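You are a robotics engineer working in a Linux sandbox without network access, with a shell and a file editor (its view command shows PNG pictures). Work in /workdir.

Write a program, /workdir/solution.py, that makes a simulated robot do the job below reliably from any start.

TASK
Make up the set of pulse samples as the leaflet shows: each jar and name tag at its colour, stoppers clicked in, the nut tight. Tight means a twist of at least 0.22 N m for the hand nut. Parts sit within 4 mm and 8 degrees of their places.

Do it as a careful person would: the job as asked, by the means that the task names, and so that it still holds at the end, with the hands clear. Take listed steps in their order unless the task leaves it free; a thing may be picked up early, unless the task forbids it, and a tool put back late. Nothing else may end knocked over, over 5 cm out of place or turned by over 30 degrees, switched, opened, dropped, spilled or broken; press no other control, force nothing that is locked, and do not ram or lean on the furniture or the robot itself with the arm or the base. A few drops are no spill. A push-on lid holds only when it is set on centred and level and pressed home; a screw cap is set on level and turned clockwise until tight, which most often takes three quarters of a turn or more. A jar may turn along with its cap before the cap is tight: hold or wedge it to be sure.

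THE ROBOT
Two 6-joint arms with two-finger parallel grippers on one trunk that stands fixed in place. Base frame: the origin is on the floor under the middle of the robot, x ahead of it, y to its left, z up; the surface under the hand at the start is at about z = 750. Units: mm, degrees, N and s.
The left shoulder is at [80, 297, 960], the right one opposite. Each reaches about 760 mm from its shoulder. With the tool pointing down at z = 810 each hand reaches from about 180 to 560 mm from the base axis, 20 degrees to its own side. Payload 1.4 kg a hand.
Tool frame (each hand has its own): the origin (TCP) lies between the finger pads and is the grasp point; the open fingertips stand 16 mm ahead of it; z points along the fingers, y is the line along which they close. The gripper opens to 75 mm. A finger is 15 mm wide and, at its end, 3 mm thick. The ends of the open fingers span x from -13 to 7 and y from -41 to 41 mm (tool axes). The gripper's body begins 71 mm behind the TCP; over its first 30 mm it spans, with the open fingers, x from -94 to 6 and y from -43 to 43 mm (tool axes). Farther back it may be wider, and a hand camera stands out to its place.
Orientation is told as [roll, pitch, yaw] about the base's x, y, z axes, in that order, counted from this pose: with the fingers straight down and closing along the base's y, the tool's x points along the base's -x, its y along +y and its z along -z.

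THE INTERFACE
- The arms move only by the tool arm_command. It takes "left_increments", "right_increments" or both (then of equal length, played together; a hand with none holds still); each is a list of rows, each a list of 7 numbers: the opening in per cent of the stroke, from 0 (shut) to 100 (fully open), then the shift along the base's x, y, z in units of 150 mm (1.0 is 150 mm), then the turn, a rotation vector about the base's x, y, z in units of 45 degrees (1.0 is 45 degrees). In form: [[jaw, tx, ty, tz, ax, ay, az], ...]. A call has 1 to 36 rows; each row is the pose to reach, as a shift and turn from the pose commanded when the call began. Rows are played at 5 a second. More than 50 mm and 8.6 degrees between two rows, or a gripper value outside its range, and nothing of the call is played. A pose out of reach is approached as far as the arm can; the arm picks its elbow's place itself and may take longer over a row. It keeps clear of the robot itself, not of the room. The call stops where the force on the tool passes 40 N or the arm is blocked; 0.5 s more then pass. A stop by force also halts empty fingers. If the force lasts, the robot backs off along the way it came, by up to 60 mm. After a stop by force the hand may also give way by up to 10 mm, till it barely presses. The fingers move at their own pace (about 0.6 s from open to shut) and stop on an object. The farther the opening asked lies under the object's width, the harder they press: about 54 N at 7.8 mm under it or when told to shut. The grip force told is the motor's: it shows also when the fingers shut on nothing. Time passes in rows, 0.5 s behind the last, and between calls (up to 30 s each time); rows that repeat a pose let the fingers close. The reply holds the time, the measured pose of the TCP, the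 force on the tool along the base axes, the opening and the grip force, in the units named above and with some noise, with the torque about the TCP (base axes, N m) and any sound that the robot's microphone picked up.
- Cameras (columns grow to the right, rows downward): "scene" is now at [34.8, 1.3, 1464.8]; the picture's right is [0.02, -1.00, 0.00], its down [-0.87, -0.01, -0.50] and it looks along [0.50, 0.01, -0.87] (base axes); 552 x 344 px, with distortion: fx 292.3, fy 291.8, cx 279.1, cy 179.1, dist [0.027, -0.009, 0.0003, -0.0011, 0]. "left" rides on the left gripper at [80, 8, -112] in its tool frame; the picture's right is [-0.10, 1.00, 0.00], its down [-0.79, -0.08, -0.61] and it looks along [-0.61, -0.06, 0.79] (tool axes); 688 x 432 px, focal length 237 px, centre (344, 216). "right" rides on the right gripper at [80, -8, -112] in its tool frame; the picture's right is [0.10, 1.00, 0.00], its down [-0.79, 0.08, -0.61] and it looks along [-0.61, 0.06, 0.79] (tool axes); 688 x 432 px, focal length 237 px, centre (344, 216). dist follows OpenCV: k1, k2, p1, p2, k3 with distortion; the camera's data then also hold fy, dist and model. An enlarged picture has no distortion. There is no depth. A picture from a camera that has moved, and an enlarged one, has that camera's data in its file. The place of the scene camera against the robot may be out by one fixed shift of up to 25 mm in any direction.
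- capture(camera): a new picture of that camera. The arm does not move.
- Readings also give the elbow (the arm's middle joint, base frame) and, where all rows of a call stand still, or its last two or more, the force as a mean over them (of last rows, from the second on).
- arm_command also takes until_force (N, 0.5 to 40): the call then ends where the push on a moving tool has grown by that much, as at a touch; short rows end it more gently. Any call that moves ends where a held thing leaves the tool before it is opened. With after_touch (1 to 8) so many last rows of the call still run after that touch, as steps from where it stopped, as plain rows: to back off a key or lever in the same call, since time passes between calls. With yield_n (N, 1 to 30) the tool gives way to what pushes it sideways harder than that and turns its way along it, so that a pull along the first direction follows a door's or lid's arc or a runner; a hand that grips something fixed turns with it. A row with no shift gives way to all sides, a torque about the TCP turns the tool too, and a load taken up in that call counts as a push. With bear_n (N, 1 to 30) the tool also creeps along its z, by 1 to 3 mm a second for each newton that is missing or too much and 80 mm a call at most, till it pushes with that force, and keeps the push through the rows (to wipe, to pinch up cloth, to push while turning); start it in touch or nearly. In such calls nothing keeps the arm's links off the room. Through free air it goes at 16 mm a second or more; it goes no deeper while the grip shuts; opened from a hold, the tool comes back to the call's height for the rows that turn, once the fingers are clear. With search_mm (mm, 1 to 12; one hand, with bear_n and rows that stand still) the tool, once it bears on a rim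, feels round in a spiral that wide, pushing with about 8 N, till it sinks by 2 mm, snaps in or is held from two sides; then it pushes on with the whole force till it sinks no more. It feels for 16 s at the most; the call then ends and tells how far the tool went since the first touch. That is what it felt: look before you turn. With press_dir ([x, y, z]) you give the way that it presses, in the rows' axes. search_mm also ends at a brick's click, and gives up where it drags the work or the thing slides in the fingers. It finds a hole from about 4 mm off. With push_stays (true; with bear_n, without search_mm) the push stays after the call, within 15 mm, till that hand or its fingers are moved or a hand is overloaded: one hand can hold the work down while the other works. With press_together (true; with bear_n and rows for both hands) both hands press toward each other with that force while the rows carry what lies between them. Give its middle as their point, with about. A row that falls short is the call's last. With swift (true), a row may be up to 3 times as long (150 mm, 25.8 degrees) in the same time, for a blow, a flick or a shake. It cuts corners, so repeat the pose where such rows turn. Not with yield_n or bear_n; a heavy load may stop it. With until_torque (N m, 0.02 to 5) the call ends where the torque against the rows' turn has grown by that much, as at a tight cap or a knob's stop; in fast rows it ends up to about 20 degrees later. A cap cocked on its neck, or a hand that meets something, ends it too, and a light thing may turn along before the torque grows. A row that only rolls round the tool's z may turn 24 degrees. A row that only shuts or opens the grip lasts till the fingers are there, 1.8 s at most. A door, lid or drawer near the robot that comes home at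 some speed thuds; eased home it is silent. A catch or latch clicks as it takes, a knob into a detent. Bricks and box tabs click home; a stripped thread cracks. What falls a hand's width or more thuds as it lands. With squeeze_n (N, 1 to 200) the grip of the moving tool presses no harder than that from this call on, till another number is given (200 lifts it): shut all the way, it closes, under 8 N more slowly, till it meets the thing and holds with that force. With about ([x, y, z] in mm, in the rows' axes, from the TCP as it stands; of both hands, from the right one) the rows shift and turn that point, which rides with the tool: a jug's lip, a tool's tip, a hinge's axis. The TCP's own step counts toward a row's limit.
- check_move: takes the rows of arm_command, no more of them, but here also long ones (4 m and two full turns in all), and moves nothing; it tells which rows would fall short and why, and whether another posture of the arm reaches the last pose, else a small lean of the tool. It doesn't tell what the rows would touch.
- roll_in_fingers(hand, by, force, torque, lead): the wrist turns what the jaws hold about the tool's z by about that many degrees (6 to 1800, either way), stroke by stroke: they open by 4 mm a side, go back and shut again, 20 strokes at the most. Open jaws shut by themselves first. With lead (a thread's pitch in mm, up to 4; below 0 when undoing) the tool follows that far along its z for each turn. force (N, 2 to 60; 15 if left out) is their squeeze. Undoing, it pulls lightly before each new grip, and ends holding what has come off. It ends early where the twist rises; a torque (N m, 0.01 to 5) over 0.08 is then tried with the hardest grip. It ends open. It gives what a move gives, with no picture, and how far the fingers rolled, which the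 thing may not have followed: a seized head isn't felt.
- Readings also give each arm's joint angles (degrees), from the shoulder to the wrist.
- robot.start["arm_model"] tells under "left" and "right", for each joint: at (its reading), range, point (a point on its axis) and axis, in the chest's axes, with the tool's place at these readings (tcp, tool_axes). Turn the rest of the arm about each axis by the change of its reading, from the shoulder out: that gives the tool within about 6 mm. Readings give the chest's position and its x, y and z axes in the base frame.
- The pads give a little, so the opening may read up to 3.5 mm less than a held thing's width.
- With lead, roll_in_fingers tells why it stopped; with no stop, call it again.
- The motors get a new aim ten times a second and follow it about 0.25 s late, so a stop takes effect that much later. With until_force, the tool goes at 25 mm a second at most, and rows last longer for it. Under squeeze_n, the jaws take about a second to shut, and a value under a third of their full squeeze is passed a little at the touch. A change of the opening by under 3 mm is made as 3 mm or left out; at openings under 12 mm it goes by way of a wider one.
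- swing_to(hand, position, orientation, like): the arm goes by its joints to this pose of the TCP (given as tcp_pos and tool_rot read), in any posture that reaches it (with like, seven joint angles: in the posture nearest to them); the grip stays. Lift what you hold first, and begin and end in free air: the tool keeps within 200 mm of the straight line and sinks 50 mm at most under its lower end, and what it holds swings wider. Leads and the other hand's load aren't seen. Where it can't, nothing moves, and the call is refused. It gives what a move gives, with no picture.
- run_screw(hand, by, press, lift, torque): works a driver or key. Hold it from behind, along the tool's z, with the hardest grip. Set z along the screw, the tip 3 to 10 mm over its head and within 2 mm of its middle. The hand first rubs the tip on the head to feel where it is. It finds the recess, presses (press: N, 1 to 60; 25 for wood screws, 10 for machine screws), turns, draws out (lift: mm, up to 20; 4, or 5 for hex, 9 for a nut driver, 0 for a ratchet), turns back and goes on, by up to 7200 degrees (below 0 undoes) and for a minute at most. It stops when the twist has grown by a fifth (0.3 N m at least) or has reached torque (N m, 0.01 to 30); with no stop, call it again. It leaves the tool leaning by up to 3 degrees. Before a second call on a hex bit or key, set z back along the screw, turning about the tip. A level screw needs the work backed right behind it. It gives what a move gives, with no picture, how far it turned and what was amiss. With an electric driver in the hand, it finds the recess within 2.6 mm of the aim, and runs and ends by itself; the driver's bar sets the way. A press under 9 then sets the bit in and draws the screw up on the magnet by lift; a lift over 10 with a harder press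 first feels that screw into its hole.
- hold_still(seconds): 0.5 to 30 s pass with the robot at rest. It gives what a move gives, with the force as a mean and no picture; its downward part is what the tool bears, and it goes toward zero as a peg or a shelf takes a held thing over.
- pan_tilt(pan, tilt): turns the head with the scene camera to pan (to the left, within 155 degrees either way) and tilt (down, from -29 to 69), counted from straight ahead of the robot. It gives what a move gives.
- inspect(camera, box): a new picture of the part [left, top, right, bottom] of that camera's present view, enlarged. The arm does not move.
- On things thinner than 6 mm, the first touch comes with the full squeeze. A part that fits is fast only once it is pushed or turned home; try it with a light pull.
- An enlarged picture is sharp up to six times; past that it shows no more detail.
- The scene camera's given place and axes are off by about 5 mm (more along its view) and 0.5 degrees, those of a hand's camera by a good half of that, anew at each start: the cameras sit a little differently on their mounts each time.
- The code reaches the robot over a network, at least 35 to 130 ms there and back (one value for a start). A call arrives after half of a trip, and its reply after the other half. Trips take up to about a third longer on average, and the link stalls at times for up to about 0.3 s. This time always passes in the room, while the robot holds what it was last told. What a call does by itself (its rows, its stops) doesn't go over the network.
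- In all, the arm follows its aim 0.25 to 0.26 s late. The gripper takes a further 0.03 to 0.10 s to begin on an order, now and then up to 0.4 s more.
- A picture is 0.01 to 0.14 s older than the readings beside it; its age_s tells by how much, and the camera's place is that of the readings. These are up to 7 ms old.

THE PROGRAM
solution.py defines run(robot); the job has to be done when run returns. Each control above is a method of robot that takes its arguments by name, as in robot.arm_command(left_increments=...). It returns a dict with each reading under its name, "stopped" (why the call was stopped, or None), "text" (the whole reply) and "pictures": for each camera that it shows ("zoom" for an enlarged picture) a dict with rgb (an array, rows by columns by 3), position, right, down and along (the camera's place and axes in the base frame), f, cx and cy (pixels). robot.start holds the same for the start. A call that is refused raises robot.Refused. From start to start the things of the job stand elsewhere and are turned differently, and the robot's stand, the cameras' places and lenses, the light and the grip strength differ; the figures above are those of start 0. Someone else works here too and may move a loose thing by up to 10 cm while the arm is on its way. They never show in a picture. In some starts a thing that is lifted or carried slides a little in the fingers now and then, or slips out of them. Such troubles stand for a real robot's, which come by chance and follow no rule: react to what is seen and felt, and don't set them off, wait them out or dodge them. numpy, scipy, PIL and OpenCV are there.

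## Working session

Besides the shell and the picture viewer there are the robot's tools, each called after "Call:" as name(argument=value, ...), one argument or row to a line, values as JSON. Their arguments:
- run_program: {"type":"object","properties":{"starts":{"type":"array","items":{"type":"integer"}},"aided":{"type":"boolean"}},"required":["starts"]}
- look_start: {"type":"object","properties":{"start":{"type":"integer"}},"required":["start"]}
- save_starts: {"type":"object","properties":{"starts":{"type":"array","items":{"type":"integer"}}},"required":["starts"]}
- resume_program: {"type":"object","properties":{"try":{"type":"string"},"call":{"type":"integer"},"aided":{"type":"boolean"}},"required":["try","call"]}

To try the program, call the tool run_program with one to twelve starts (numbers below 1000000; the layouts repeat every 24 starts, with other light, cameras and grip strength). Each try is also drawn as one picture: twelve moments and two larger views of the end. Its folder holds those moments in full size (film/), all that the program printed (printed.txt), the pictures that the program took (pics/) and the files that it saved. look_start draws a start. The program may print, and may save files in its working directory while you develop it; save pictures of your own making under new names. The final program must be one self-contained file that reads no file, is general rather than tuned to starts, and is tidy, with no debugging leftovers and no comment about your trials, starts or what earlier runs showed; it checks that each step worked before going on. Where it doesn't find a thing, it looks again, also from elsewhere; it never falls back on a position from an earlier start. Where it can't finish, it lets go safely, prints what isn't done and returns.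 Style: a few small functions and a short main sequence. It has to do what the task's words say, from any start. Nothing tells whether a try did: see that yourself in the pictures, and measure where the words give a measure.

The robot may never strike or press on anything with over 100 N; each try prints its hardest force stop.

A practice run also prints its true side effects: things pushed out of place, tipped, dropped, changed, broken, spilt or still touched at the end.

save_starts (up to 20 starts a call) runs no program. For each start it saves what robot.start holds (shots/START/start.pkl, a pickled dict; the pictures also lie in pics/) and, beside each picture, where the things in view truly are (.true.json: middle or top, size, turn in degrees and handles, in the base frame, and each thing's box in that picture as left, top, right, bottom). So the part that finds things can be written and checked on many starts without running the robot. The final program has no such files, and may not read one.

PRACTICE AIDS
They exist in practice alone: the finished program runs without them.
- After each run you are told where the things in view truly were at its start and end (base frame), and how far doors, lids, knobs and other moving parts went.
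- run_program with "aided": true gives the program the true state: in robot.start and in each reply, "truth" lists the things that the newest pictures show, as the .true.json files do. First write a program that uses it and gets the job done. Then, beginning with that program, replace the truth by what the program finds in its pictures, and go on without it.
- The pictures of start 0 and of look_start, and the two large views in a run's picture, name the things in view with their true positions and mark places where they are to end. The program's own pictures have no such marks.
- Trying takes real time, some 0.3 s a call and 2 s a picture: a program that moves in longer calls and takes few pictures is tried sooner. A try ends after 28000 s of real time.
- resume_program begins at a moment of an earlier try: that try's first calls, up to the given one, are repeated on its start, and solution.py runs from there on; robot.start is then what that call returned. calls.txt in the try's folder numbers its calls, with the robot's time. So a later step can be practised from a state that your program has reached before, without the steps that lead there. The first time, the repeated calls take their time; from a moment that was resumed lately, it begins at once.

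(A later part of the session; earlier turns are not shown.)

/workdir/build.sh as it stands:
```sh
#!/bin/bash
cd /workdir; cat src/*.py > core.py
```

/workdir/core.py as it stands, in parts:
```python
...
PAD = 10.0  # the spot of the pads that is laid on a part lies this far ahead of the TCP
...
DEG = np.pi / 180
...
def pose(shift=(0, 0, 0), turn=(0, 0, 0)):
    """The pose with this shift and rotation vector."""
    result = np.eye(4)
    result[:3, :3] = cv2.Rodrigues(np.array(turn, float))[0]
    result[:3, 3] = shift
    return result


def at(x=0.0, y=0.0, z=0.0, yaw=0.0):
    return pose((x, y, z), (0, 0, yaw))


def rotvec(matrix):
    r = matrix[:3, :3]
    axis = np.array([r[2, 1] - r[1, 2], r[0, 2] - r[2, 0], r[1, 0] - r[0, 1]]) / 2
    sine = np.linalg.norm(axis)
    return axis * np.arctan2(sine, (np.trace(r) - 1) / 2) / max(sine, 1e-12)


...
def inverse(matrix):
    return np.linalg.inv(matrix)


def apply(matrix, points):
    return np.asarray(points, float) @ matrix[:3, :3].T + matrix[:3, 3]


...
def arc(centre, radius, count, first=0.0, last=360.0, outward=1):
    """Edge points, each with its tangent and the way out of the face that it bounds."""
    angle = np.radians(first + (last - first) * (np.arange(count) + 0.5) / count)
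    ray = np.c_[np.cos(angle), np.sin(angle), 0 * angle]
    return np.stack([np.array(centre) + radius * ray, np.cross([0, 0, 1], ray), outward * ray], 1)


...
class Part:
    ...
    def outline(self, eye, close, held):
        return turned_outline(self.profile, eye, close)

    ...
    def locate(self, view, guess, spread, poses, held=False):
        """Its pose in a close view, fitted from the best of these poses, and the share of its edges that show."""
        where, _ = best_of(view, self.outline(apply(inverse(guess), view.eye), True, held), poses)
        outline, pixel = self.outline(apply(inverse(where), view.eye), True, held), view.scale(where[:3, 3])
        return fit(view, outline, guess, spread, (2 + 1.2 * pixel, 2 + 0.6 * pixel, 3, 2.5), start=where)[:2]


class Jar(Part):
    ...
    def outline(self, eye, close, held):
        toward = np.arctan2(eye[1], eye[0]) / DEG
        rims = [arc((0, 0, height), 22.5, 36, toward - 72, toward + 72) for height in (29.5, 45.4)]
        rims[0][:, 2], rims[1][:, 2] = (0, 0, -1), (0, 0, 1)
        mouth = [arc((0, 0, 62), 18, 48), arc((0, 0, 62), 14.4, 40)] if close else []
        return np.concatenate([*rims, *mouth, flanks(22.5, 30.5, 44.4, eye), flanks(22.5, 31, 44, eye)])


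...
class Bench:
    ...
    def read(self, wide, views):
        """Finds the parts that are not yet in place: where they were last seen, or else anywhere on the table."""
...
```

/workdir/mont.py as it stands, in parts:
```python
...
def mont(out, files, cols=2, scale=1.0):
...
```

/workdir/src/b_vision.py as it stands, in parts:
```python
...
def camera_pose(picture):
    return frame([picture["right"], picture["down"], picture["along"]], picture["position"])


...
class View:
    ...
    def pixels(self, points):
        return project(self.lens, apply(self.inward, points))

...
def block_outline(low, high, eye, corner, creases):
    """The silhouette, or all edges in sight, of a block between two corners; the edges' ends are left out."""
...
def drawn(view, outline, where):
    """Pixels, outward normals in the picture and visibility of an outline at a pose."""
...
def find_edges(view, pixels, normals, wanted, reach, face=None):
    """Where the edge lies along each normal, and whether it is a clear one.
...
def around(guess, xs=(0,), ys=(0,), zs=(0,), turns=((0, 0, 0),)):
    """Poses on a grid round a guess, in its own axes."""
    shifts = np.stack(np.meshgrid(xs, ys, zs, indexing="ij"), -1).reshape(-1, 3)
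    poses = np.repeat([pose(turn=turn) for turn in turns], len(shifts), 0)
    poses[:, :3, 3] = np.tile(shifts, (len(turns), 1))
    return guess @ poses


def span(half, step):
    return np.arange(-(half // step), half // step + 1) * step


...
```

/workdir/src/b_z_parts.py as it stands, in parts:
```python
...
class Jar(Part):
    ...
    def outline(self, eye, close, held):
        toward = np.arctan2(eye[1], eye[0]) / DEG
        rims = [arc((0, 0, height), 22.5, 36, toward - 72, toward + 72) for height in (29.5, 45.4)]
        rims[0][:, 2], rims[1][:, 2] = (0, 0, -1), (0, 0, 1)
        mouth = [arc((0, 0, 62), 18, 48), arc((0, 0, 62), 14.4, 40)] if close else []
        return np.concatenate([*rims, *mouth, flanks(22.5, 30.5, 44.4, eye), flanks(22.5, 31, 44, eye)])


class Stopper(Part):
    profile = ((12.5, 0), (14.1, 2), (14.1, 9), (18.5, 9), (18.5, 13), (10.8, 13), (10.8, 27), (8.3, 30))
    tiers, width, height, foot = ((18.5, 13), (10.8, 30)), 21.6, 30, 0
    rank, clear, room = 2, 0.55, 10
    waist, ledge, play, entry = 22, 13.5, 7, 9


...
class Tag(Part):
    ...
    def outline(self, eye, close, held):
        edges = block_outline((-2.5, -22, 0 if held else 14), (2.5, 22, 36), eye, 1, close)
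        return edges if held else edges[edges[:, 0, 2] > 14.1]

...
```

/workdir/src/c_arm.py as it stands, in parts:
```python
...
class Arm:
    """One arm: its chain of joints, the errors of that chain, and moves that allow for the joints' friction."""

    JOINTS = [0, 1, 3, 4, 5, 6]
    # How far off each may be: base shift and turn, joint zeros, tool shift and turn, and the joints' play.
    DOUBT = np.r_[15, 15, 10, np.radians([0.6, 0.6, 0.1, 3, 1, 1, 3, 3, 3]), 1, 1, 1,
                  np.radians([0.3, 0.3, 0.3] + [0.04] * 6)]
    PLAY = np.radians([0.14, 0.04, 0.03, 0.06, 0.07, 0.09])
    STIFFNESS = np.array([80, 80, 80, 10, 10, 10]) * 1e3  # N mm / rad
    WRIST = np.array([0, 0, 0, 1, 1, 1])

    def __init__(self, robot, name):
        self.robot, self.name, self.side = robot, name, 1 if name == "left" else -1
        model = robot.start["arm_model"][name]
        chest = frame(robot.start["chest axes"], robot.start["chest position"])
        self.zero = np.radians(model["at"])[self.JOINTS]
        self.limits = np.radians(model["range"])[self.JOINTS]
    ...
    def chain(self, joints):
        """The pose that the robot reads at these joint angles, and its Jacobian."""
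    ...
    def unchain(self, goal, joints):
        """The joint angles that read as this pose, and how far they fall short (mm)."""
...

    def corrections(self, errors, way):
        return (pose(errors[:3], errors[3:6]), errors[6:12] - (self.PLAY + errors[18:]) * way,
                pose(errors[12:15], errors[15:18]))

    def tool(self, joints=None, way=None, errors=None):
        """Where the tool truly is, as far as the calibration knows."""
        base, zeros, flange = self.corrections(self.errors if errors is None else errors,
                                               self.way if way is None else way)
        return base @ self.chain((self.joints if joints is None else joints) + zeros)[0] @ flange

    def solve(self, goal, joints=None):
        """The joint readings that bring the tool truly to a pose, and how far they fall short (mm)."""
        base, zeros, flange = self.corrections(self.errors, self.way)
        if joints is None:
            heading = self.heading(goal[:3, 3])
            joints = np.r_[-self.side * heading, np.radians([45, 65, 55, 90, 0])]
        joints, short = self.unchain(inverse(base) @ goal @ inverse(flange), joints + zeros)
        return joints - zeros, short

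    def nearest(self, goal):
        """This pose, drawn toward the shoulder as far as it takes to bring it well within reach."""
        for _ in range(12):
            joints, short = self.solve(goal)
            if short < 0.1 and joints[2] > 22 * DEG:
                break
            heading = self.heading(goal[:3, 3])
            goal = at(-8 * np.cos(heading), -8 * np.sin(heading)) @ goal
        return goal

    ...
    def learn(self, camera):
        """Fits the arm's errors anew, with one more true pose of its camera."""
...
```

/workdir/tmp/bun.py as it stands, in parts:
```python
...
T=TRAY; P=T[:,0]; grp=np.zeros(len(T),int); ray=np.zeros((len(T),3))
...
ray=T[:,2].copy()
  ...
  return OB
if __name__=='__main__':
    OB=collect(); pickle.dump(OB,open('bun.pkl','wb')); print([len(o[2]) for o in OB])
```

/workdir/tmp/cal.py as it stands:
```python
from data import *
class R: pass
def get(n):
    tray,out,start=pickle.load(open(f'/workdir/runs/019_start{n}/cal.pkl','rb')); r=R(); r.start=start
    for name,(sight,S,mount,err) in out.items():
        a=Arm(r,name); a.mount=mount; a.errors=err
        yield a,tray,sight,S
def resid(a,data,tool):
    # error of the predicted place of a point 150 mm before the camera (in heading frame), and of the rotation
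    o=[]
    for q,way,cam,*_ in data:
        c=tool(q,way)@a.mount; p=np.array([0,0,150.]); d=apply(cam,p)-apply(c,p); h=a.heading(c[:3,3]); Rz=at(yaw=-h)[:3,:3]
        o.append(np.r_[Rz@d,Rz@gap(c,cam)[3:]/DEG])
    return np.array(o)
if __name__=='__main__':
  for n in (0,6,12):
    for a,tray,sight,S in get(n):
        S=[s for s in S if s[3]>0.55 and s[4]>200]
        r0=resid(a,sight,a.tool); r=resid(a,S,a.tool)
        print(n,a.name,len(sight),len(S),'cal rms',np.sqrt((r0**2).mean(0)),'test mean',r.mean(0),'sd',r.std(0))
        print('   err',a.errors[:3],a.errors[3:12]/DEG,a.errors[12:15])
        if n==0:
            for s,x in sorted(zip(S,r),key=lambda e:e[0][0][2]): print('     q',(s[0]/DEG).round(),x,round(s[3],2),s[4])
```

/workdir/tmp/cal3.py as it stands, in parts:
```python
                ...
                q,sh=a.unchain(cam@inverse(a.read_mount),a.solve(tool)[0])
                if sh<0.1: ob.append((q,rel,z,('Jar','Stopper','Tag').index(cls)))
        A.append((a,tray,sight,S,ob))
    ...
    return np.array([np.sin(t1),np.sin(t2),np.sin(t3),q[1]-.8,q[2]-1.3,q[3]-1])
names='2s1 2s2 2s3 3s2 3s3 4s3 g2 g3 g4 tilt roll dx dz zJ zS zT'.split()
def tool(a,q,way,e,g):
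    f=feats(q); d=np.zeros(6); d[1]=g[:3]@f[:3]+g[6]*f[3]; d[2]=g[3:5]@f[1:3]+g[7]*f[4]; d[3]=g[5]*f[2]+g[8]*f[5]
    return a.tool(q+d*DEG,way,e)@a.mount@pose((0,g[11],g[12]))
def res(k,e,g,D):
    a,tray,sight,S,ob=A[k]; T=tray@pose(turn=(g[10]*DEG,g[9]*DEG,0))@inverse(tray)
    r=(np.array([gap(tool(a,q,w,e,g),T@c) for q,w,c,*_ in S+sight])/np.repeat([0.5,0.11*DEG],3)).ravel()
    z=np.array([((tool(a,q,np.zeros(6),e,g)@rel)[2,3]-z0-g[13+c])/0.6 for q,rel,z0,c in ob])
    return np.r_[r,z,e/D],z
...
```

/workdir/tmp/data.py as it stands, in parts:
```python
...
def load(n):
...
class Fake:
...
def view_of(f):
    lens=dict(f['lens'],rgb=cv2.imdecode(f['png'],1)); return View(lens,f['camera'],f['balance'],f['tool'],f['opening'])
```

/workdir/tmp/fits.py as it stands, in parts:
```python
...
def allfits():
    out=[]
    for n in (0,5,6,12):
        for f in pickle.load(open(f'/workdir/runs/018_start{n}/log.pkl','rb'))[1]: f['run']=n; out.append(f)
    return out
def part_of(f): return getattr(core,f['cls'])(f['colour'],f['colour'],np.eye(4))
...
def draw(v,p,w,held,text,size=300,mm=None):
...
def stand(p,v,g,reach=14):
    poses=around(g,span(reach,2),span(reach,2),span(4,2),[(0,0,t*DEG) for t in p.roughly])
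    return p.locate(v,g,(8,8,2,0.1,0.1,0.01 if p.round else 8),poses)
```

```bash
cd /workdir/tmp; cat > bun2.py <<'E'
from bun import *
OB=pickle.load(open('bun.pkl','rb')); arms=[x for n in (0,6,12) for x in get(n)]
names=[g+s for g in G for s in ('.o','.z')]+['f','k1','cx','cy','dark','4s3','2s1','3s2','slotx','ringx','yscale']
NG=len(names); dark=np.sign(T[:,3].sum(1))
def pix(lens,cam,pts,g):
    p=apply(inverse(cam),pts); u=p[:,:2]/p[:,2:]; u=u*(1+g[16]*.01+g[17]*.01*(u**2).sum(1,keepdims=True))
    return u*lens['f']+[lens['cx']-.5+g[18],lens['cy']-.5+g[19]]
def model(a,tray,ob,e,g,d):
    q,way,c,lens,idx,tg,nm=ob; t2=q[1]+q[2]
    cam=a.tool(q+np.array([0,g[22]*np.sin(q[1]),g[23]*np.sin(t2),g[21]*np.sin(t2+q[3]),0,0])*DEG,way,e)@a.mount@pose(d[:3],d[3:])
    k=grp[idx]; p=P[idx]+ray[idx]*g[2*k][:,None]; p[:,2]+=g[2*k+1]; p[:,0]+=g[24]*((k>=4)&(k<=6)); p[:,1]*=1+g[26]*.01
    return ((pix(lens,cam,apply(tray,p),g)-tg)*nm).sum(1)+g[20]*dark[idx]
D=Arm.DOUBT.copy(); D[3:5]=0.05*DEG; D[:2]=30
N=NG+144; blocks=[]
for k,((a,tray,_,_),(n,nm,L)) in enumerate(zip(arms,OB)):
    for ob in L:
        q,way,c=ob[:3]; dd=inverse(a.tool(q,way)@a.mount)@c; d0=np.r_[dd[:3,3],rotvec(dd)]
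        x=np.r_[np.zeros(NG),a.errors,d0]; st=np.r_[np.ones(NG)*1e-3,D*1e-3,[1e-3]*3,[1e-5]*3]
        fn=lambda x:model(a,tray,ob,x[NG:NG+24],x[:NG],x[NG+24:])
        r=fn(x); J=np.transpose([(fn(x+np.eye(len(x))[i]*st[i])-r)/st[i] for i in range(len(x))])
        w=1/(1+(r/.6)**2)**2/0.5**2; H=J.T@(J*w[:,None]); b=J.T@(r*w); c0=(r*r*w).sum()
        pr=1/np.repeat([0.3,0.07*DEG],3)**2; H[-6:,-6:]+=np.diag(pr); b[-6:]+=pr*d0; c0+=(pr*d0**2).sum()
        Hi=np.linalg.inv(H[-6:,-6:]); blocks.append((k,H[:-6,:-6]-H[:-6,-6:]@Hi@H[-6:,:-6],b[:-6]-H[:-6,-6:]@Hi@b[-6:],c0-b[-6:]@Hi@b[-6:]))
H=np.zeros((N,N)); b=np.zeros(N); c=0
for k,h,bb,cc in blocks:
    ix=np.r_[np.arange(NG),NG+24*k+np.arange(24)]; H[np.ix_(ix,ix)]+=h; b[ix]+=bb; c+=cc
for k,(a,*_) in enumerate(arms):
    ix=NG+24*k+np.arange(24); H[ix,ix]+=1/D**2; b[ix]+=a.errors/D**2; c+=((a.errors/D)**2).sum()
pickle.dump((H,b,c,names),open('bun2.pkl','wb'))
E
python3 bun2.py; cat > bun3.py <<'E'
import pickle,numpy as np
H,b,c,names=pickle.load(open('bun2.pkl','rb')); NG=len(names)
def solve(use):
    u=use.split(); ix=np.r_[[names.index(x) for x in u],np.arange(NG,len(b))].astype(int); h=H[np.ix_(ix,ix)].copy(); h[np.arange(len(u)),np.arange(len(u))]+=0.1
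    x=-np.linalg.solve(h,b[ix]); sd=np.sqrt(np.diag(np.linalg.inv(h)))
    print(f'chi2 {c+b[ix]@x:.0f}',' '.join(f'{n}={v:.2f}({s:.2f})' for n,v,s in zip(u,x,sd)))
geo='back.o back.z front.o front.z ringout.o ringin.o ringin.z slotfar.o slotfar.z slotnear.o slotnear.z slotend.o slotend.z ends.o ends.z'
for u in ('','4s3 2s1 3s2',geo,geo+' dark',geo+' dark f k1 cx cy',geo+' dark 4s3 2s1 3s2',geo+' dark f k1 cx cy 4s3 2s1 3s2'): solve(u)
E
python3 bun3.py
```

```text
chi2 16115 
chi2 15563 4s3=0.74(0.03) 2s1=0.38(0.02) 3s2=0.24(0.06)
chi2 14379 back.o=-0.09(0.03) back.z=-0.08(0.04) front.o=-0.06(0.01) front.z=0.19(0.02) ringout.o=-0.05(0.00) ringin.o=0.07(0.01) ringin.z=0.15(0.01) slotfar.o=0.02(0.02) slotfar.z=0.23(0.02) slotnear.o=0.03(0.02) slotnear.z=-0.08(0.03) slotend.o=0.07(0.01) slotend.z=0.22(0.02) ends.o=0.22(0.02) ends.z=-0.21(0.03)
chi2 13583 back.o=-0.14(0.03) back.z=-0.19(0.04) front.o=-0.10(0.01) front.z=0.29(0.02) ringout.o=0.01(0.00) ringin.o=0.01(0.01) ringin.z=0.13(0.01) slotfar.o=0.07(0.02) slotfar.z=0.32(0.02) slotnear.o=0.09(0.02) slotnear.z=-0.11(0.03) slotend.o=0.16(0.01) slotend.z=0.24(0.02) ends.o=0.18(0.02) ends.z=-0.31(0.03) dark=-0.08(0.00)
chi2 13550 back.o=-0.15(0.03) back.z=-0.18(0.04) front.o=-0.12(0.01) front.z=0.27(0.03) ringout.o=0.01(0.00) ringin.o=0.01(0.01) ringin.z=0.13(0.01) slotfar.o=0.08(0.02) slotfar.z=0.31(0.02) slotnear.o=0.08(0.02) slotnear.z=-0.12(0.03) slotend.o=0.16(0.01) slotend.z=0.24(0.02) ends.o=0.18(0.02) ends.z=-0.30(0.03) dark=-0.08(0.00) f=-0.10(0.03) k1=-0.01(0.01) cx=0.03(0.04) cy=0.12(0.12)
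chi2 13044 back.o=-0.15(0.03) back.z=-0.17(0.04) front.o=-0.10(0.01) front.z=0.28(0.02) ringout.o=0.01(0.00) ringin.o=0.01(0.01) ringin.z=0.13(0.01) slotfar.o=0.07(0.02) slotfar.z=0.32(0.02) slotnear.o=0.09(0.02) slotnear.z=-0.12(0.03) slotend.o=0.16(0.01) slotend.z=0.23(0.02) ends.o=0.17(0.02) ends.z=-0.31(0.03) dark=-0.08(0.00) 4s3=0.73(0.03) 2s1=0.39(0.02) 3s2=0.20(0.06)
chi2 13033 back.o=-0.16(0.04) back.z=-0.17(0.04) front.o=-0.11(0.01) front.z=0.27(0.03) ringout.o=0.01(0.00) ringin.o=0.01(0.01) ringin.z=0.13(0.01) slotfar.o=0.07(0.02) slotfar.z=0.31(0.02) slotnear.o=0.08(0.02) slotnear.z=-0.12(0.03) slotend.o=0.16(0.01) slotend.z=0.23(0.02) ends.o=0.17(0.02) ends.z=-0.31(0.03) dark=-0.08(0.00) f=0.00(0.03) k1=-0.01(0.01) cx=0.08(0.04) cy=0.23(0.12) 4s3=0.72(0.03) 2s1=0.39(0.02) 3s2=0.20(0.06)
```

```bash
cd /workdir/tmp; sed -i "s/'slotx','ringx','yscale'/'slotx','tilt','yscale'/; s/p\[:,1\]\*=1+g\[26\]\*.01/p[:,1]*=1+g[26]*.01; p[:,2]-=p[:,0]*g[25]*DEG/; s/,apply(tray,p),g)/,apply(tray,p),g)/" bun2.py; python3 bun2.py; sed -i '$d' bun3.py; cat >> bun3.py <<'E'
for u in ('tilt','tilt 4s3 2s1 3s2',geo+' dark 4s3 2s1 3s2 tilt',geo+' dark 4s3 2s1 3s2 tilt yscale'): solve(u)
E
python3 bun3.py; python3 -c "
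import json;j=json.load(open('/workdir/shots/0/pics/000_scene.true.json'));print([t for t in (j['things'] if isinstance(j,dict) else j) if 'tray' in t['name'] or 'rack' in t['name']][:2]); print(set(t['name'] for t in (j['things'] if isinstance(j,dict) else j)))"
```

```text
chi2 15122 tilt=0.86(0.03)
chi2 14626 tilt=0.84(0.03) 4s3=0.69(0.03) 2s1=0.39(0.02) 3s2=0.10(0.06)
chi2 12408 back.o=-0.18(0.03) back.z=-0.05(0.04) front.o=-0.08(0.01) front.z=0.13(0.03) ringout.o=0.03(0.00) ringin.o=0.03(0.01) ringin.z=0.13(0.01) slotfar.o=0.05(0.02) slotfar.z=0.22(0.03) slotnear.o=0.10(0.02) slotnear.z=-0.23(0.03) slotend.o=0.16(0.01) slotend.z=0.12(0.02) ends.o=0.17(0.02) ends.z=-0.34(0.03) dark=-0.08(0.00) 4s3=0.69(0.03) 2s1=0.40(0.02) 3s2=0.09(0.06) tilt=0.76(0.03)
chi2 12370 back.o=-0.11(0.04) back.z=-0.09(0.04) front.o=0.01(0.02) front.z=0.18(0.03) ringout.o=0.04(0.01) ringin.o=0.04(0.01) ringin.z=0.13(0.01) slotfar.o=-0.01(0.02) slotfar.z=0.25(0.03) slotnear.o=0.17(0.02) slotnear.z=-0.19(0.03) slotend.o=0.16(0.01) slotend.z=0.14(0.02) ends.o=0.17(0.02) ends.z=-0.33(0.03) dark=-0.08(0.00) 4s3=0.67(0.03) 2s1=0.34(0.03) 3s2=0.03(0.06) tilt=0.71(0.03) yscale=0.16(0.03)
[]
{'green sample jar', 'orange sample jar', 'orange name tag', 'green name tag', 'yellow name tag', 'keeper bar', 'red sample jar', 'yellow sample jar', 'small stopper', 'black sample jar', 'red name tag', 'white sample jar', 'black name tag', 'white name tag'}
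```

```bash
cd /workdir/tmp; sed -i "s/if sh<0.1: ob.append/if sh<0.1 and abs((a.tool(q,np.zeros(6))@a.mount@rel)[2,3]-z)<7.5: ob.append/; s/tilt roll dx dz/tilt ztilt dx dz/; s/turn=(g\[10\]\*DEG,/turn=(0,/; s/\[2,3\]-z0-g\[13+c\])/[2,3]-z0-g[13+c]+g[10]*DEG*((a.tool(q)@a.mount@rel)[0,3]-tray[0,3]))/" cal3.py; cat > cal4.py <<'E'
from cal3 import *
for u in ('tilt 4s3','tilt 4s3 ztilt','tilt 4s3 2s1','tilt 4s3 2s1 ztilt','tilt 4s3 2s1 3s2 3s3 2s2 2s3 ztilt','tilt 4s3 2s1 3s2 3s3 2s2 2s3'): z=solve(u)
E
python3 cal4.py | sed 's/np.float64//g'
```

```text
tilt 4s3                           chi2 1460/1401 zsd 0.90 [ 0.67  0.61  1.02 -1.06 -3.09]
tilt 4s3 ztilt                     chi2 1367/1401 zsd 0.57 [ 0.79  0.61  0.65  0.86 -0.78 -2.43]
tilt 4s3 2s1                       chi2 1434/1401 zsd 0.98 [ 0.64  0.68  0.14  0.83 -1.47 -3.52]
tilt 4s3 2s1 ztilt                 chi2 1278/1401 zsd 0.52 [ 0.79  0.75  0.28  0.91  0.45 -1.47 -3.04]
tilt 4s3 2s1 3s2 3s3 2s2 2s3 ztilt chi2 1224/1401 zsd 0.51 [ 0.78  0.89  0.27  0.33 -0.49 -0.05  0.42  1.03  0.51 -1.31 -2.81]
tilt 4s3 2s1 3s2 3s3 2s2 2s3       chi2 1388/1401 zsd 0.94 [ 0.66  0.91  0.15  0.07 -0.49 -0.21  0.25  0.81 -1.55 -3.47]
```

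```bash
cd /workdir; python3 - <<'E'
p='src/c_arm.py'; s=open(p).read()
s=s.replace('''    DOUBT = np.r_[15, 15, 10, np.radians([0.6, 0.6, 0.1, 3, 1, 1, 3, 3, 3]), 1, 1, 1,''','''    DOUBT = np.r_[25, 25, 10, np.radians([0.6, 1.2, 0.1, 3, 1, 1, 3, 3, 3]), 1, 1, 1,''')
s=s.replace('''    STIFFNESS =''','''    SAG = np.radians([0, 0.37, 0, 0.72, 0, 0])  # how far each link droops when it is held out level
    STIFFNESS =''')
a=s.index("    def corrections("); b=s.index("    def nearest(")
s=s[:a]+'''    def corrections(self, errors, way):
        shoulder = pose(self.points[0])
        return (shoulder @ pose(errors[:3], errors[3:6]) @ inverse(shoulder),
                errors[6:12] - (self.PLAY + errors[18:]) * way, pose(errors[12:15], errors[15:18]))

    def sag(self, joints):
        return self.SAG * np.sin(np.cumsum(joints) - joints[0])

    def tool(self, joints=None, way=None, errors=None):
        """Where the tool truly is, as far as the calibration knows."""
        joints = self.joints if joints is None else joints
        base, zeros, flange = self.corrections(self.errors if errors is None else errors,
                                               self.way if way is None else way)
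        return base @ self.chain(joints + zeros + self.sag(joints))[0] @ flange

    def solve(self, goal, joints=None):
        """The joint readings that bring the tool truly to a pose, and how far they fall short (mm)."""
        base, zeros, flange = self.corrections(self.errors, self.way)
        if joints is None:
            heading = self.heading(goal[:3, 3])
            joints = np.r_[-self.side * heading, np.radians([45, 65, 55, 90, 0])]
        joints, short = self.unchain(inverse(base) @ goal @ inverse(flange), joints + zeros + self.sag(joints))
        return joints - zeros - self.sag(joints - zeros), short

'''+s[b:]
open(p,'w').write(s)
E
./build.sh; cd tmp; cat > cal5.py <<'E'
from cal import *
import pickle
def refit(a,data):
    a.errors=np.zeros(24); a.sightings=[s[:3] for s in data[:-1]]; a.joints,a.way=data[-1][:2]; a.learn(data[-1][2])
    a.sightings.pop(); a.learn(data[-1][2])
out={}
for n in (0,6,12):
    for a,tray,sight,S in get(n):
        S=[s for s in S if s[3]>0.55 and s[4]>200]
        refit(a,sight); r=resid(a,S,a.tool); print(n,a.name,'mean',r.mean(0),'sd',r.std(0),a.errors[:3],a.errors[3:12]/DEG)
        refit(a,S+sight); r=resid(a,S,a.tool); print('     all sd',r.std(0),a.errors[:3],a.errors[3:12]/DEG,a.errors[12:15],a.errors[15:]/DEG); out[n,a.name]=a
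pickle.dump({k:(a.errors,a.mount) for k,a in out.items()},open('arms.pkl','wb'))
E
python3 cal5.py
```

```text
0 left mean [-0.1   0.11  0.14 -0.01  0.03  0.07] sd [0.52 0.58 0.65 0.1  0.09 0.12] [ 5.29 -1.11 -5.21] [ 0.15 -0.58  0.   -1.53  0.13 -0.17  2.95 -3.64  0.09]
     all sd [0.32 0.53 0.43 0.08 0.1  0.11] [ 4.85 -0.24 -3.26] [ 0.06 -0.68  0.   -1.51  0.4  -0.13  2.74 -3.64  0.18] [-0.59 -0.26  1.8 ] [-0.06 -0.12  0.02  0.02  0.02  0.   -0.03  0.01 -0.01]
0 right mean [ 0.    0.08 -0.14  0.11  0.17  0.02] sd [0.5  0.73 0.48 0.16 0.14 0.08] [-16.91  -0.97  -1.05] [-0.13 -0.2   0.    0.19 -0.14 -0.1  -3.14  0.46 -3.22]
     all sd [0.3  0.37 0.43 0.1  0.12 0.07] [-15.39  -1.24   2.49] [ 0.03 -0.45  0.    0.33  0.26  0.37 -3.61  0.51 -3.05] [0.56 0.25 0.64] [-0.03 -0.12 -0.05  0.02  0.02  0.02  0.01  0.05 -0.01]
6 left mean [-0.24  0.09 -0.11 -0.03  0.07  0.03] sd [0.58 0.54 0.55 0.13 0.11 0.07] [-3.18 -4.4  -1.89] [ 0.15 -0.35  0.   -0.1  -0.24  0.09 -1.47  0.44 -0.32]
     all sd [0.33 0.41 0.41 0.07 0.1  0.07] [-2.68 -3.23  0.42] [ 0.02 -0.55 -0.    0.04  0.04  0.41 -1.9   0.46 -0.14] [0.7  0.23 1.12] [-0.   -0.02 -0.01  0.02  0.02  0.01 -0.03  0.02 -0.02]
6 right mean [ 0.21 -0.53 -0.24  0.1   0.13 -0.04] sd [0.98 0.36 0.52 0.24 0.1  0.09] [ 8.73  4.35 -5.78] [-0.32 -0.42  0.    0.94 -0.41  0.11  1.71  3.4  -2.59]
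     all sd [0.31 0.28 0.37 0.08 0.09 0.09] [ 9.67  2.75 -4.71] [-0.05 -0.84  0.    1.12  0.25 -0.06  1.69  3.4  -2.36] [0.17 0.   0.93] [ 0.03 -0.11 -0.02  0.04  0.04  0.   -0.01  0.04 -0.02]
12 left mean [ 0.23  0.12  0.13 -0.04  0.06  0.08] sd [0.45 0.71 0.75 0.2  0.17 0.09] [ 18.89 -11.93  -0.91] [ 0.7  -0.62  0.   -0.61  0.1   0.68  1.7  -1.54  0.89]
     all sd [0.27 0.63 0.53 0.09 0.15 0.09] [ 18.84 -11.2    1.63] [ 0.36 -1.03  0.   -0.57  0.87  0.67  1.41 -1.49  0.99] [0.03 0.15 1.84] [-0.01 -0.11 -0.02  0.03  0.04 -0.01 -0.02  0.01 -0.  ]
12 right mean [-0.17 -0.36 -0.04  0.02  0.15 -0.08] sd [0.58 0.59 1.15 0.21 0.21 0.1 ] [ 19.71 -15.27  -4.89] [-0.3  -0.85 -0.   -0.23  0.11  0.3   1.44 -1.85 -0.97]
     all sd [0.41 0.45 0.78 0.15 0.19 0.1 ] [ 20.11 -16.3    1.51] [-0.12 -0.94 -0.   -0.03  0.9   0.78  0.5  -1.66 -0.75] [ 1.38 -0.62  0.94] [-0.05 -0.11  0.04  0.03  0.07  0.01 -0.01  0.06 -0.01]
```

```bash
cd /workdir/tmp; cat > dims.py <<'E'
from fits import *
AR=pickle.load(open('arms.pkl','rb')); arms={}
for (n,name),(e,m) in AR.items():
    a=Arm(Fake(n),name); a.errors=e; a.mount=m; arms[n,name]=a
def redo(f):
    cam=camera_pose(f['lens']); best=None
    for name in ('left','right'):
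        a=arms[f['run'],name]; q,sh=a.unchain(cam@inverse(a.read_mount),a.solve(f['tool'])[0]); t=a.tool(q,np.zeros(6)); d=np.linalg.norm(gap(t,f['tool'])[:3])+sh
        if best is None or d<best[0]: best=(d,t,a)
    d,t,a=best
    return dict(f,tool=t,camera=t@a.mount,old=f['tool']) if d<8 else None
def dimfit(items,key,verbose=True):
    # items: (view,part,where,prior centre,spread,held)
    keys={}; rows=[]
    for v,p,w,g,sp,held in items:
        o=p.outline(apply(inverse(w),v.eye),True,held); px,nm,seen=drawn(v,o,w); o,px,nm=o[seen],px[seen],nm[seen]
        off,clear=find_edges(v,px,nm,o[:,3:],3); o,px,nm,off=o[clear],px[clear],nm[clear],off[clear]; P=o[:,0]
        pull=np.transpose([((v.pixels(apply(w,P+.1*ax))-px)*nm).sum(1)*10 for ax in np.eye(3)])
        ent=[[(keys.setdefault(k,len(keys)),d@pl) for k,d in key(q)] for q,pl in zip(o,pull)]
        dr=inverse(g)@w; rows.append((np.c_[pull,np.cross(P,pull)],ent,off,np.r_[dr[:3,3],rotvec(dr)],np.array(sp)*[1,1,1,DEG,DEG,DEG]))
    n=len(keys); x=np.zeros(n); loc=[np.zeros(6) for r in rows]
    Gs=[]
    for J,ent,off,d,sp in rows:
        G=np.zeros((len(off),n))
        for i,e in enumerate(ent):
            for k,c in e: G[i,k]+=c
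        Gs.append(G)
    for it in range(6):
        H=np.eye(n)/0.7**2; b=np.zeros(n); keep=[]
        for (J,ent,off,d,sp),G,l in zip(rows,Gs,loc):
            w=1/(1+((off-J@l-G@x)/1.2)**2)**2/0.8**2; A=np.linalg.inv(J.T@(J*w[:,None])+np.diag(1/sp**2)); B=J.T@(G*w[:,None]); c=J.T@(off*w)-d/sp**2
            H+=G.T@(G*w[:,None])-B.T@A@B; b+=G.T@(off*w)-B.T@A@c; keep.append((A,B,c))
        x=np.linalg.solve(H,b); loc=[A@(c-B@x) for A,B,c in keep]
    sd=np.sqrt(np.diag(np.linalg.inv(H)))
    print(len(rows),'  '.join(f'{k}:{x[i]:+.2f}({sd[i]:.2f})' for k,i in sorted(keys.items())))
    print('  resid pose',np.array([l+r[3] for l,r in zip(loc,rows)]).mean(0)/[1,1,1,DEG,DEG,DEG],np.array([l+r[3] for l,r in zip(loc,rows)]).std(0)/[1,1,1,DEG,DEG,DEG])
def roundkey(q):
    P=q[0]; r=np.hypot(*P[:2]); ray=np.r_[P[:2]/r,0]
    if abs(q[1,2])>.9: return [(f'flank{r:.1f}',ray)]
    return [(f'z{P[2]:04.1f}r{r:.1f}.r',ray),(f'z{P[2]:04.1f}r{r:.1f}.z',np.array([0,0,1.]))]
def blockkey(q):
    P=q[0]; ax=np.abs(q[1]).argmax(); o=[]
    if ax==1: return [(f'x{P[0]:+.0f}z{P[2]:.0f}.{c}',np.eye(3)[i]) for i,c in ((0,'x'),(2,'z'))]
    if ax==2: return [(f'up x{P[0]:+.0f}.y',np.array([0,np.sign(P[1]),0]))]
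    return [(f'end z{P[2]:.0f}.y',np.array([0,np.sign(P[1]),0]))]
if __name__=='__main__':
  F=[g for g in (redo(f) for f in allfits() if f['run']!=5) if g]
  for cls in sys.argv[1:]:
    items=[]; last=None
    for f in F:
        if f['cls']!=cls: continue
        v=view_of(f); p=part_of(f)
        if not f['held']:
            if f['guess'][2,3]>755: continue
            g=f['guess'].copy(); g[2,3]=750+p.foot; w,s=stand(p,v,g); last=None
            if s>0.7 and abs(w[2,3]-g[2,3])<5: items.append((v,p,w,g,(9,9,.5,.1,.1,.01 if p.round else 9),False)); last=(f,w)
        elif last:
            g=f['tool']@inverse(f['old'])@f['guess']@inverse(last[0]['where'])@last[1]; last=None
            w,s=p.locate(v,g,(2,2,2,.4,.4,.01 if p.round else 2),around(g,span(4,1),span(2,1),span(4,1)),True)
            if s>.6: items.append((v,p,w,g,(1,1,1,.4,.4,.01 if p.round else 2),True))
    dimfit([i for i in items if not i[5]],blockkey if cls=='Tag' else roundkey)
    dimfit(items,blockkey if cls=='Tag' else roundkey)
E
python3 dims.py Jar Stopper Tag; python3 -c "
import json;j=json.load(open('/workdir/shots/0/pics/000_scene.true.json'));[print(t) for t in (j['things'] if isinstance(j,dict) else j) if t['name'] in ('red name tag','red sample jar','keeper bar')]"
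```

```text
19 flank22.5:+0.02(0.06)  z29.5r22.5.r:-0.04(0.07)  z29.5r22.5.z:-0.05(0.37)  z45.4r22.5.r:-0.06(0.07)  z45.4r22.5.z:-0.27(0.33)  z62.0r14.4.r:+0.13(0.04)  z62.0r14.4.z:+0.06(0.29)  z62.0r18.0.r:+0.25(0.05)  z62.0r18.0.z:+0.07(0.29)
  resid pose [-0.33  1.72 -0.01  0.04  0.01  0.  ] [0.82 1.46 0.64 0.04 0.04 0.  ]
35 flank22.5:-0.19(0.04)  z29.5r22.5.r:-0.24(0.04)  z29.5r22.5.z:+1.09(0.23)  z45.4r22.5.r:-0.24(0.04)  z45.4r22.5.z:+0.76(0.21)  z62.0r14.4.r:-0.01(0.03)  z62.0r14.4.z:+0.90(0.18)  z62.0r18.0.r:+0.09(0.03)  z62.0r18.0.z:+0.92(0.18)
  resid pose [-0.46  1.07  0.05  0.08  0.04 -0.  ] [1.28 1.47 1.05 0.16 0.27 0.  ]
15 flank10.8:+0.10(0.03)  flank14.1:-0.12(0.12)  flank18.5:-0.26(0.05)  z00.0r12.5.r:+0.41(0.07)  z00.0r12.5.z:+0.37(0.27)  z02.0r14.1.r:-0.23(0.05)  z02.0r14.1.z:-0.39(0.27)  z09.0r18.5.r:-0.25(0.04)  z09.0r18.5.z:-0.09(0.25)  z13.0r10.8.r:+0.11(0.04)  z13.0r10.8.z:-0.11(0.24)  z13.0r18.5.r:-0.22(0.04)  z13.0r18.5.z:-0.58(0.24)  z27.0r10.8.r:+0.08(0.03)  z27.0r10.8.z:-0.24(0.21)  z30.0r8.3.r:-0.18(0.02)  z30.0r8.3.z:-0.44(0.21)
  resid pose [-1.7  -1.35 -0.05 -0.   -0.   -0.  ] [1.1  1.31 0.79 0.03 0.03 0.  ]
26 flank10.8:+0.03(0.02)  flank14.1:-0.16(0.12)  flank18.5:-0.28(0.04)  z00.0r12.5.r:+0.42(0.07)  z00.0r12.5.z:+1.23(0.23)  z02.0r14.1.r:-0.28(0.05)  z02.0r14.1.z:+0.40(0.22)  z09.0r18.5.r:-0.29(0.04)  z09.0r18.5.z:+0.70(0.21)  z13.0r10.8.r:+0.07(0.03)  z13.0r10.8.z:+0.67(0.20)  z13.0r18.5.r:-0.27(0.03)  z13.0r18.5.z:+0.19(0.20)  z27.0r10.8.r:+0.04(0.02)  z27.0r10.8.z:+0.48(0.18)  z30.0r8.3.r:-0.19(0.02)  z30.0r8.3.z:+0.29(0.18)
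  resid pose [-0.87 -1.11  1.09 -0.03 -0.04 -0.  ] [1.66 1.16 2.39 0.18 0.16 0.  ]
18 end z36.y:-0.59(0.03)  up x-2.y:-0.70(0.05)  x+2z36.x:-0.46(0.33)  x+2z36.z:+0.10(0.29)  x-2z36.x:+0.38(0.32)  x-2z36.z:-0.56(0.29)
  resid pose [-0.76  0.02 -0.02  0.    0.    0.21] [0.65 2.22 0.63 0.02 0.02 2.63]
34 end z36.y:-0.43(0.03)  up x-2.y:-0.50(0.03)  x+2z36.x:-1.49(0.25)  x+2z36.z:+1.07(0.19)  x-2z0.x:-0.28(0.30)  x-2z0.z:+1.81(0.31)  x-2z36.x:-0.73(0.25)  x-2z36.z:+0.48(0.20)
  resid pose [-0.15  0.02  1.54 -0.01  0.14  0.  ] [0.79 1.75 2.65 0.12 0.32 2.03]
{'name': 'red sample jar', 'centre': [294.0, 300.0, 781.0], 'size': [45.0, 45.0, 62.0], 'yaw': 163.0, 'tilt': 0, 'foot_top_z': [750.0, 812.0], 'box': [146, 215, 172, 239]}
{'name': 'red name tag', 'centre': [543.0, -168.0, 772.0], 'size': [44.0, 5.0, 36.0], 'yaw': -86.0, 'tilt': 0, 'foot_top_z': [754.0, 790.0], 'box': [332, 144, 349, 152]}
{'name': 'keeper bar', 'centre': [621.0, 18.0, 769.0], 'size': [424.0, 40.0, 10.0], 'yaw': -90.0, 'tilt': 0, 'foot_top_z': [764.0, 774.0], 'box': [206, 121, 347, 135]}
```

```bash
cd /workdir; python3 - <<'E'
p='src/b_z_parts.py'; s=open(p).read()
s=s.replace("for height in (29.5, 45.4)]","for height in (29.5, 45.2)]").replace("arc((0, 0, 62), 18, 48), arc((0, 0, 62), 14.4, 40)","arc((0, 0, 62), 18.25, 48), arc((0, 0, 62), 14.5, 40)")
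s=s.replace("((12.5, 0), (14.1, 2), (14.1, 9), (18.5, 9), (18.5, 13), (10.8, 13), (10.8, 27), (8.3, 30))","((12.9, 0.3), (13.9, 1.7), (13.9, 9), (18.25, 9), (18.25, 12.7), (10.9, 12.7), (10.9, 26.8), (8.1, 29.6))")
s=s.replace("block_outline((-2.5, -22, 0 if held else 14), (2.5, 22, 36), eye, 1, close)","block_outline((-2.1, -21.35, 0.7 if held else 14), (2.1, 21.35, 35.7), eye, 1, close)")
open(p,'w').write(s)
E
./build.sh; cd tmp; cat > t3.py <<'E'
from fits import *
F=allfits(); last=None; ims=[]
for f in F:
    v=view_of(f); p=part_of(f)
    if not f['held']:
        if f['guess'][2,3]>755: continue
        w,s=stand(p,v,f['guess']); last=(f,w,s)
    elif last:
        g=f['guess']@inverse(last[0]['where'])@last[1]; last=None
        y=apply(inverse(f['tool'])@g,(0,0,p.waist))[1]; g=f['tool']@at(y=-y)@inverse(f['tool'])@g
        yaw=.01 if p.round else 3
        w0,s0=p.locate(v,g,(.5,.5,.5,.4,.4,yaw),g[None],True)
        pads=f['tool']@at(z=PAD)
        poses=around(pads,span(10,2),span(2,2),span(10,2),[(0,t*DEG,0) for t in span(12,4)])@inverse(pads)@g
        w,s=p.locate(v,g,(3,1,3,1,3,yaw),poses,True)
        d=inverse(g)@w; d0=inverse(g)@w0
        t=f"{f['run']}/{f['n']} {s:.2f} {d[:3,3].round(1)}{(rotvec(d)/DEG).round(1)}"
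        print(f['cls'][:3],t,'| tight',round(s0,2),d0[:3,3].round(1)); ims.append(draw(v,p,w,True,t))
mont('a.png',ims[::3][:24],6,1)
E
python3 t3.py | sort -s -k1,1
```

```text
Jar 0/61 0.93 [-0.1  0.1 -0.5][-0.1  0.1 -0. ] | tight 0.93 [-0.1  0.1 -0.5]
Jar 0/84 0.90 [ 1.8  0.1 -1.2][-0.1 -0.5 -0. ] | tight 0.88 [ 1.6  0.1 -1.1]
Jar 0/100 0.77 [ 0.2  0.3 -0.5][ 0.2  0.1 -0. ] | tight 0.78 [ 0.2  0.3 -0.5]
Jar 0/120 0.85 [ 0.3  0.1 -0.8][-0.1 -0.1 -0. ] | tight 0.85 [ 0.3  0.1 -0.7]
Jar 0/138 0.84 [ 0.8  0.3 -0.4][ 0.2 -0.2  0. ] | tight 0.85 [ 0.8  0.2 -0.4]
Jar 0/156 0.63 [ 2.4 -0.2 -2.3][-0.   1.6 -0. ] | tight 0.82 [ 1.4  0.3 -0. ]
Jar 5/61 0.91 [-0.7  0.1 -0.7][-0.2  0.2  0. ] | tight 0.91 [-0.7  0.1 -0.7]
Jar 5/81 0.89 [ 0.1  0.3 -0.2][ 0.3 -0.3  0. ] | tight 0.89 [ 0.1  0.3 -0.2]
Jar 5/97 0.92 [1.2 0.2 0.2][ 0.4 -0.4  0. ] | tight 0.93 [1.2 0.1 0.2]
Jar 5/115 0.86 [-0.4  0.4 -0.3][0.2 0.2 0. ] | tight 0.85 [-0.3  0.3 -0.3]
Jar 5/139 0.91 [-0.1  0.4 -0.4][ 0.2 -0.3  0. ] | tight 0.91 [-0.1  0.3 -0.4]
Jar 5/156 0.82 [ 0.2  0.2 -1.2][ 0.1  0.3 -0. ] | tight 0.84 [ 0.1  0.2 -1. ]
Jar 5/172 0.84 [-0.1  0.4 -0.5][ 0.1 -0.1  0. ] | tight 0.83 [-0.1  0.4 -0.5]
Jar 6/61 0.90 [ 0.1  0.  -0.9][-0.1 -0.  -0. ] | tight 0.89 [ 0.1  0.  -0.9]
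Jar 6/77 0.90 [ 0.5  0.2 -0.4][ 0.1 -0.1  0. ] | tight 0.9 [ 0.4  0.2 -0.4]
Jar 6/94 0.89 [ 0.1  0.1 -0.8][ 0.1 -0.3 -0. ] | tight 0.89 [ 0.   0.1 -0.8]
Jar 6/126 0.86 [ 0.1  0.2 -0.7][ 0.2 -0.1 -0. ] | tight 0.85 [ 0.   0.2 -0.7]
Jar 6/143 0.89 [ 0.1  0.  -0.6][-0.1 -0.1 -0. ] | tight 0.89 [ 0.1  0.  -0.6]
Jar 6/166 0.46 [-6.7  0.6 -2.4][ 1.  12.2 -0. ] | tight 0.76 [1.  0.1 0.2]
Jar 12/63 0.89 [ 1.8  0.  -3. ][-0.1 -0.9 -0. ] | tight 0.32 [ 0.5  0.2 -0.2]
Jar 12/90 0.94 [ 0.8  0.1 -0.6][ 0.  -0.1 -0. ] | tight 0.94 [ 0.8  0.2 -0.6]
Jar 12/107 0.76 [ 0.3  0.5 -1.9][ 0.5  1.6 -0. ] | tight 0.84 [ 0.4  0.4 -0.4]
Jar 12/126 0.88 [ 0.5  0.4 -0.4][ 0.2 -0.   0. ] | tight 0.87 [ 0.5  0.3 -0.4]
Jar 12/144 0.88 [ 0.2  0.3 -0.6][ 0.2 -0.1  0. ] | tight 0.89 [ 0.2  0.3 -0.6]
Sto 0/175 0.68 [-0.4 -0.1 -1. ][ 0.5  1.7 -0. ] | tight 0.72 [-0.4 -0.2 -0.5]
Sto 0/196 0.79 [-0.1  0.1 -0.4][ 0.8 -0.2  0. ] | tight 0.79 [-0.2  0.1 -0.3]
Sto 0/218 0.77 [ 0.7 -0.4 -0.3][-0.3  0.2  0. ] | tight 0.78 [ 0.6 -0.4 -0.1]
Sto 0/230 0.76 [-0.2 -0.2  0.1][ 0.1 -0.4 -0. ] | tight 0.79 [-0.2 -0.2 -0. ]
Sto 5/191 0.78 [-0.8 -0.3  0.2][-0.1 -0.4  0. ] | tight 0.77 [-0.7 -0.3 -0.1]
Sto 5/211 0.76 [-0.7 -0.5 -0.6][-0.7 -0.1 -0. ] | tight 0.76 [-0.7 -0.4 -0.6]
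Sto 5/235 0.33 [ 5.6  0.3 -5.1][  0.6 -10.6   0. ] | tight 0.79 [-1.1 -0.2 -0.1]
Sto 5/257 0.40 [-3.1  0.6 -3.3][  2.  -14.3   0. ] | tight 0.76 [ 0.9 -0.3  0.2]
Sto 6/196 0.77 [ 1.1 -0.3  0.4][-0.4 -1.   0. ] | tight 0.79 [ 1.  -0.3  0.4]
Sto 6/213 0.79 [-1.  -0.1  1. ][ 0.2 -0.8 -0. ] | tight 0.77 [-0.8 -0.1  0.7]
Sto 6/235 0.39 [-0.7  1.1 -5.7][-1.9 -5.5 -0. ] | tight 0.77 [ 0.4 -0.1  0.4]
Sto 12/179 0.82 [-1.  -0.4  0.2][ 0.1 -0.7 -0. ] | tight 0.8 [-0.8 -0.4 -0.2]
Sto 12/206 0.79 [-0.5 -0.1  0.2][ 0.6 -0.7 -0. ] | tight 0.78 [-0.4 -0.2 -0. ]
Sto 12/233 0.44 [ 3.8  0.1 -2.2][ 0.1 -2.9  0. ] | tight 0.73 [-0.4 -0.4  0.2]
Sto 12/247 0.79 [-0.5 -0.5  0.8][-0.5 -0.9 -0. ] | tight 0.81 [-0.4 -0.5  0.6]
Sto 12/261 0.81 [-0.  -0.4 -1. ][-0.3 -0.2  0. ] | tight 0.82 [-0.1 -0.4 -0.9]
Tag 0/262 0.80 [ 0.8 -0.4 -0.6][ 0.1 -3.1  0.4] | tight 0.68 [ 0.6 -0.3 -0.6]
Tag 0/286 0.68 [1.4 0.1 0.2][-0.3 -2.2 -0.8] | tight 0.7 [1.5 0.1 0.1]
Tag 0/302 0.75 [ 2.5  0.1 -2.2][ 0.4 -1.5 -1.9] | tight 0.75 [ 1.7  0.2 -1.4]
Tag 0/331 0.78 [ 0.3 -0.5 -0.6][-0.9 -1.5  0.4] | tight 0.74 [ 0.1 -0.3 -0.5]
Tag 5/299 0.80 [ 0.3 -0.4 -0.4][-0.7 -1.8 -0.2] | tight 0.84 [-0.  -0.4 -0.1]
Tag 5/323 0.76 [ 1.   0.3 -0.1][ 0.5 -1.9  0.5] | tight 0.74 [ 1.2  0.2 -0.3]
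Tag 5/343 0.82 [ 2.1  0.1 -2. ][ 0.1 -1.3 -0.1] | tight 0.86 [ 1.2  0.2 -1.1]
Tag 5/366 0.91 [ 0.1 -0.2 -1.7][ 0.7 -0.2  0.9] | tight 0.91 [-0.  -0.2 -1.6]
Tag 5/385 0.75 [ 1.  -0.2 -0.8][ 0.4 -1.4  0.8] | tight 0.83 [ 0.5 -0.2 -0.4]
Tag 6/274 0.79 [ 0.1  0.2 -0.2][ 0.6 -1.5  0.7] | tight 0.86 [ 0.   0.1 -0.2]
Tag 6/295 0.85 [-0.  -0.6  0.1][-1.2 -2.4 -1. ] | tight 0.76 [ 0.4 -0.4 -0.3]
Tag 6/309 0.81 [1.4 0.2 0.1][ 0.3 -2.   1.2] | tight 0.85 [ 1.5  0.1 -0.1]
Tag 6/328 0.78 [ 1.9 -0.  -1.6][-0.1 -1.7  0. ] | tight 0.76 [ 1.4 -0.  -1.1]
Tag 6/350 0.88 [ 1.2  0.2 -0.8][0.6 0.5 1.4] | tight 0.92 [ 0.8  0.  -0.4]
Tag 6/378 0.77 [ 2.6 -0.  -0.7][ 0.7 -1.7  0.2] | tight 0.81 [ 2.  -0.2 -0. ]
Tag 12/274 0.87 [ 1.9  0.2 -1.6][0.8 0.4 1. ] | tight 0.93 [ 1.2 -0.1 -1. ]
Tag 12/308 0.85 [ 0.8 -0.5 -2.2][-0.4  0.3 -1.7] | tight 0.83 [-0.3 -0.3 -0.9]
Tag 12/333 0.76 [ 1.2  0.2 -0.5][ 0.3 -1.8  0.3] | tight 0.91 [ 0.7  0.1 -0.2]
Tag 12/353 0.78 [ 1.5  0.2 -0.6][ 0.3 -0.9  0.6] | tight 0.78 [ 1.4  0.1 -0.5]
Tag 12/376 0.90 [ 0.5 -0.2 -0.2][ 1.  -0.5 -0.6] | tight 0.79 [ 0.4 -0.2 -0.1]
Tag 12/397 0.85 [-0.1 -0.4 -1. ][-0.6 -0.8 -0.6] | tight 0.85 [-0.1 -0.4 -1. ]
```

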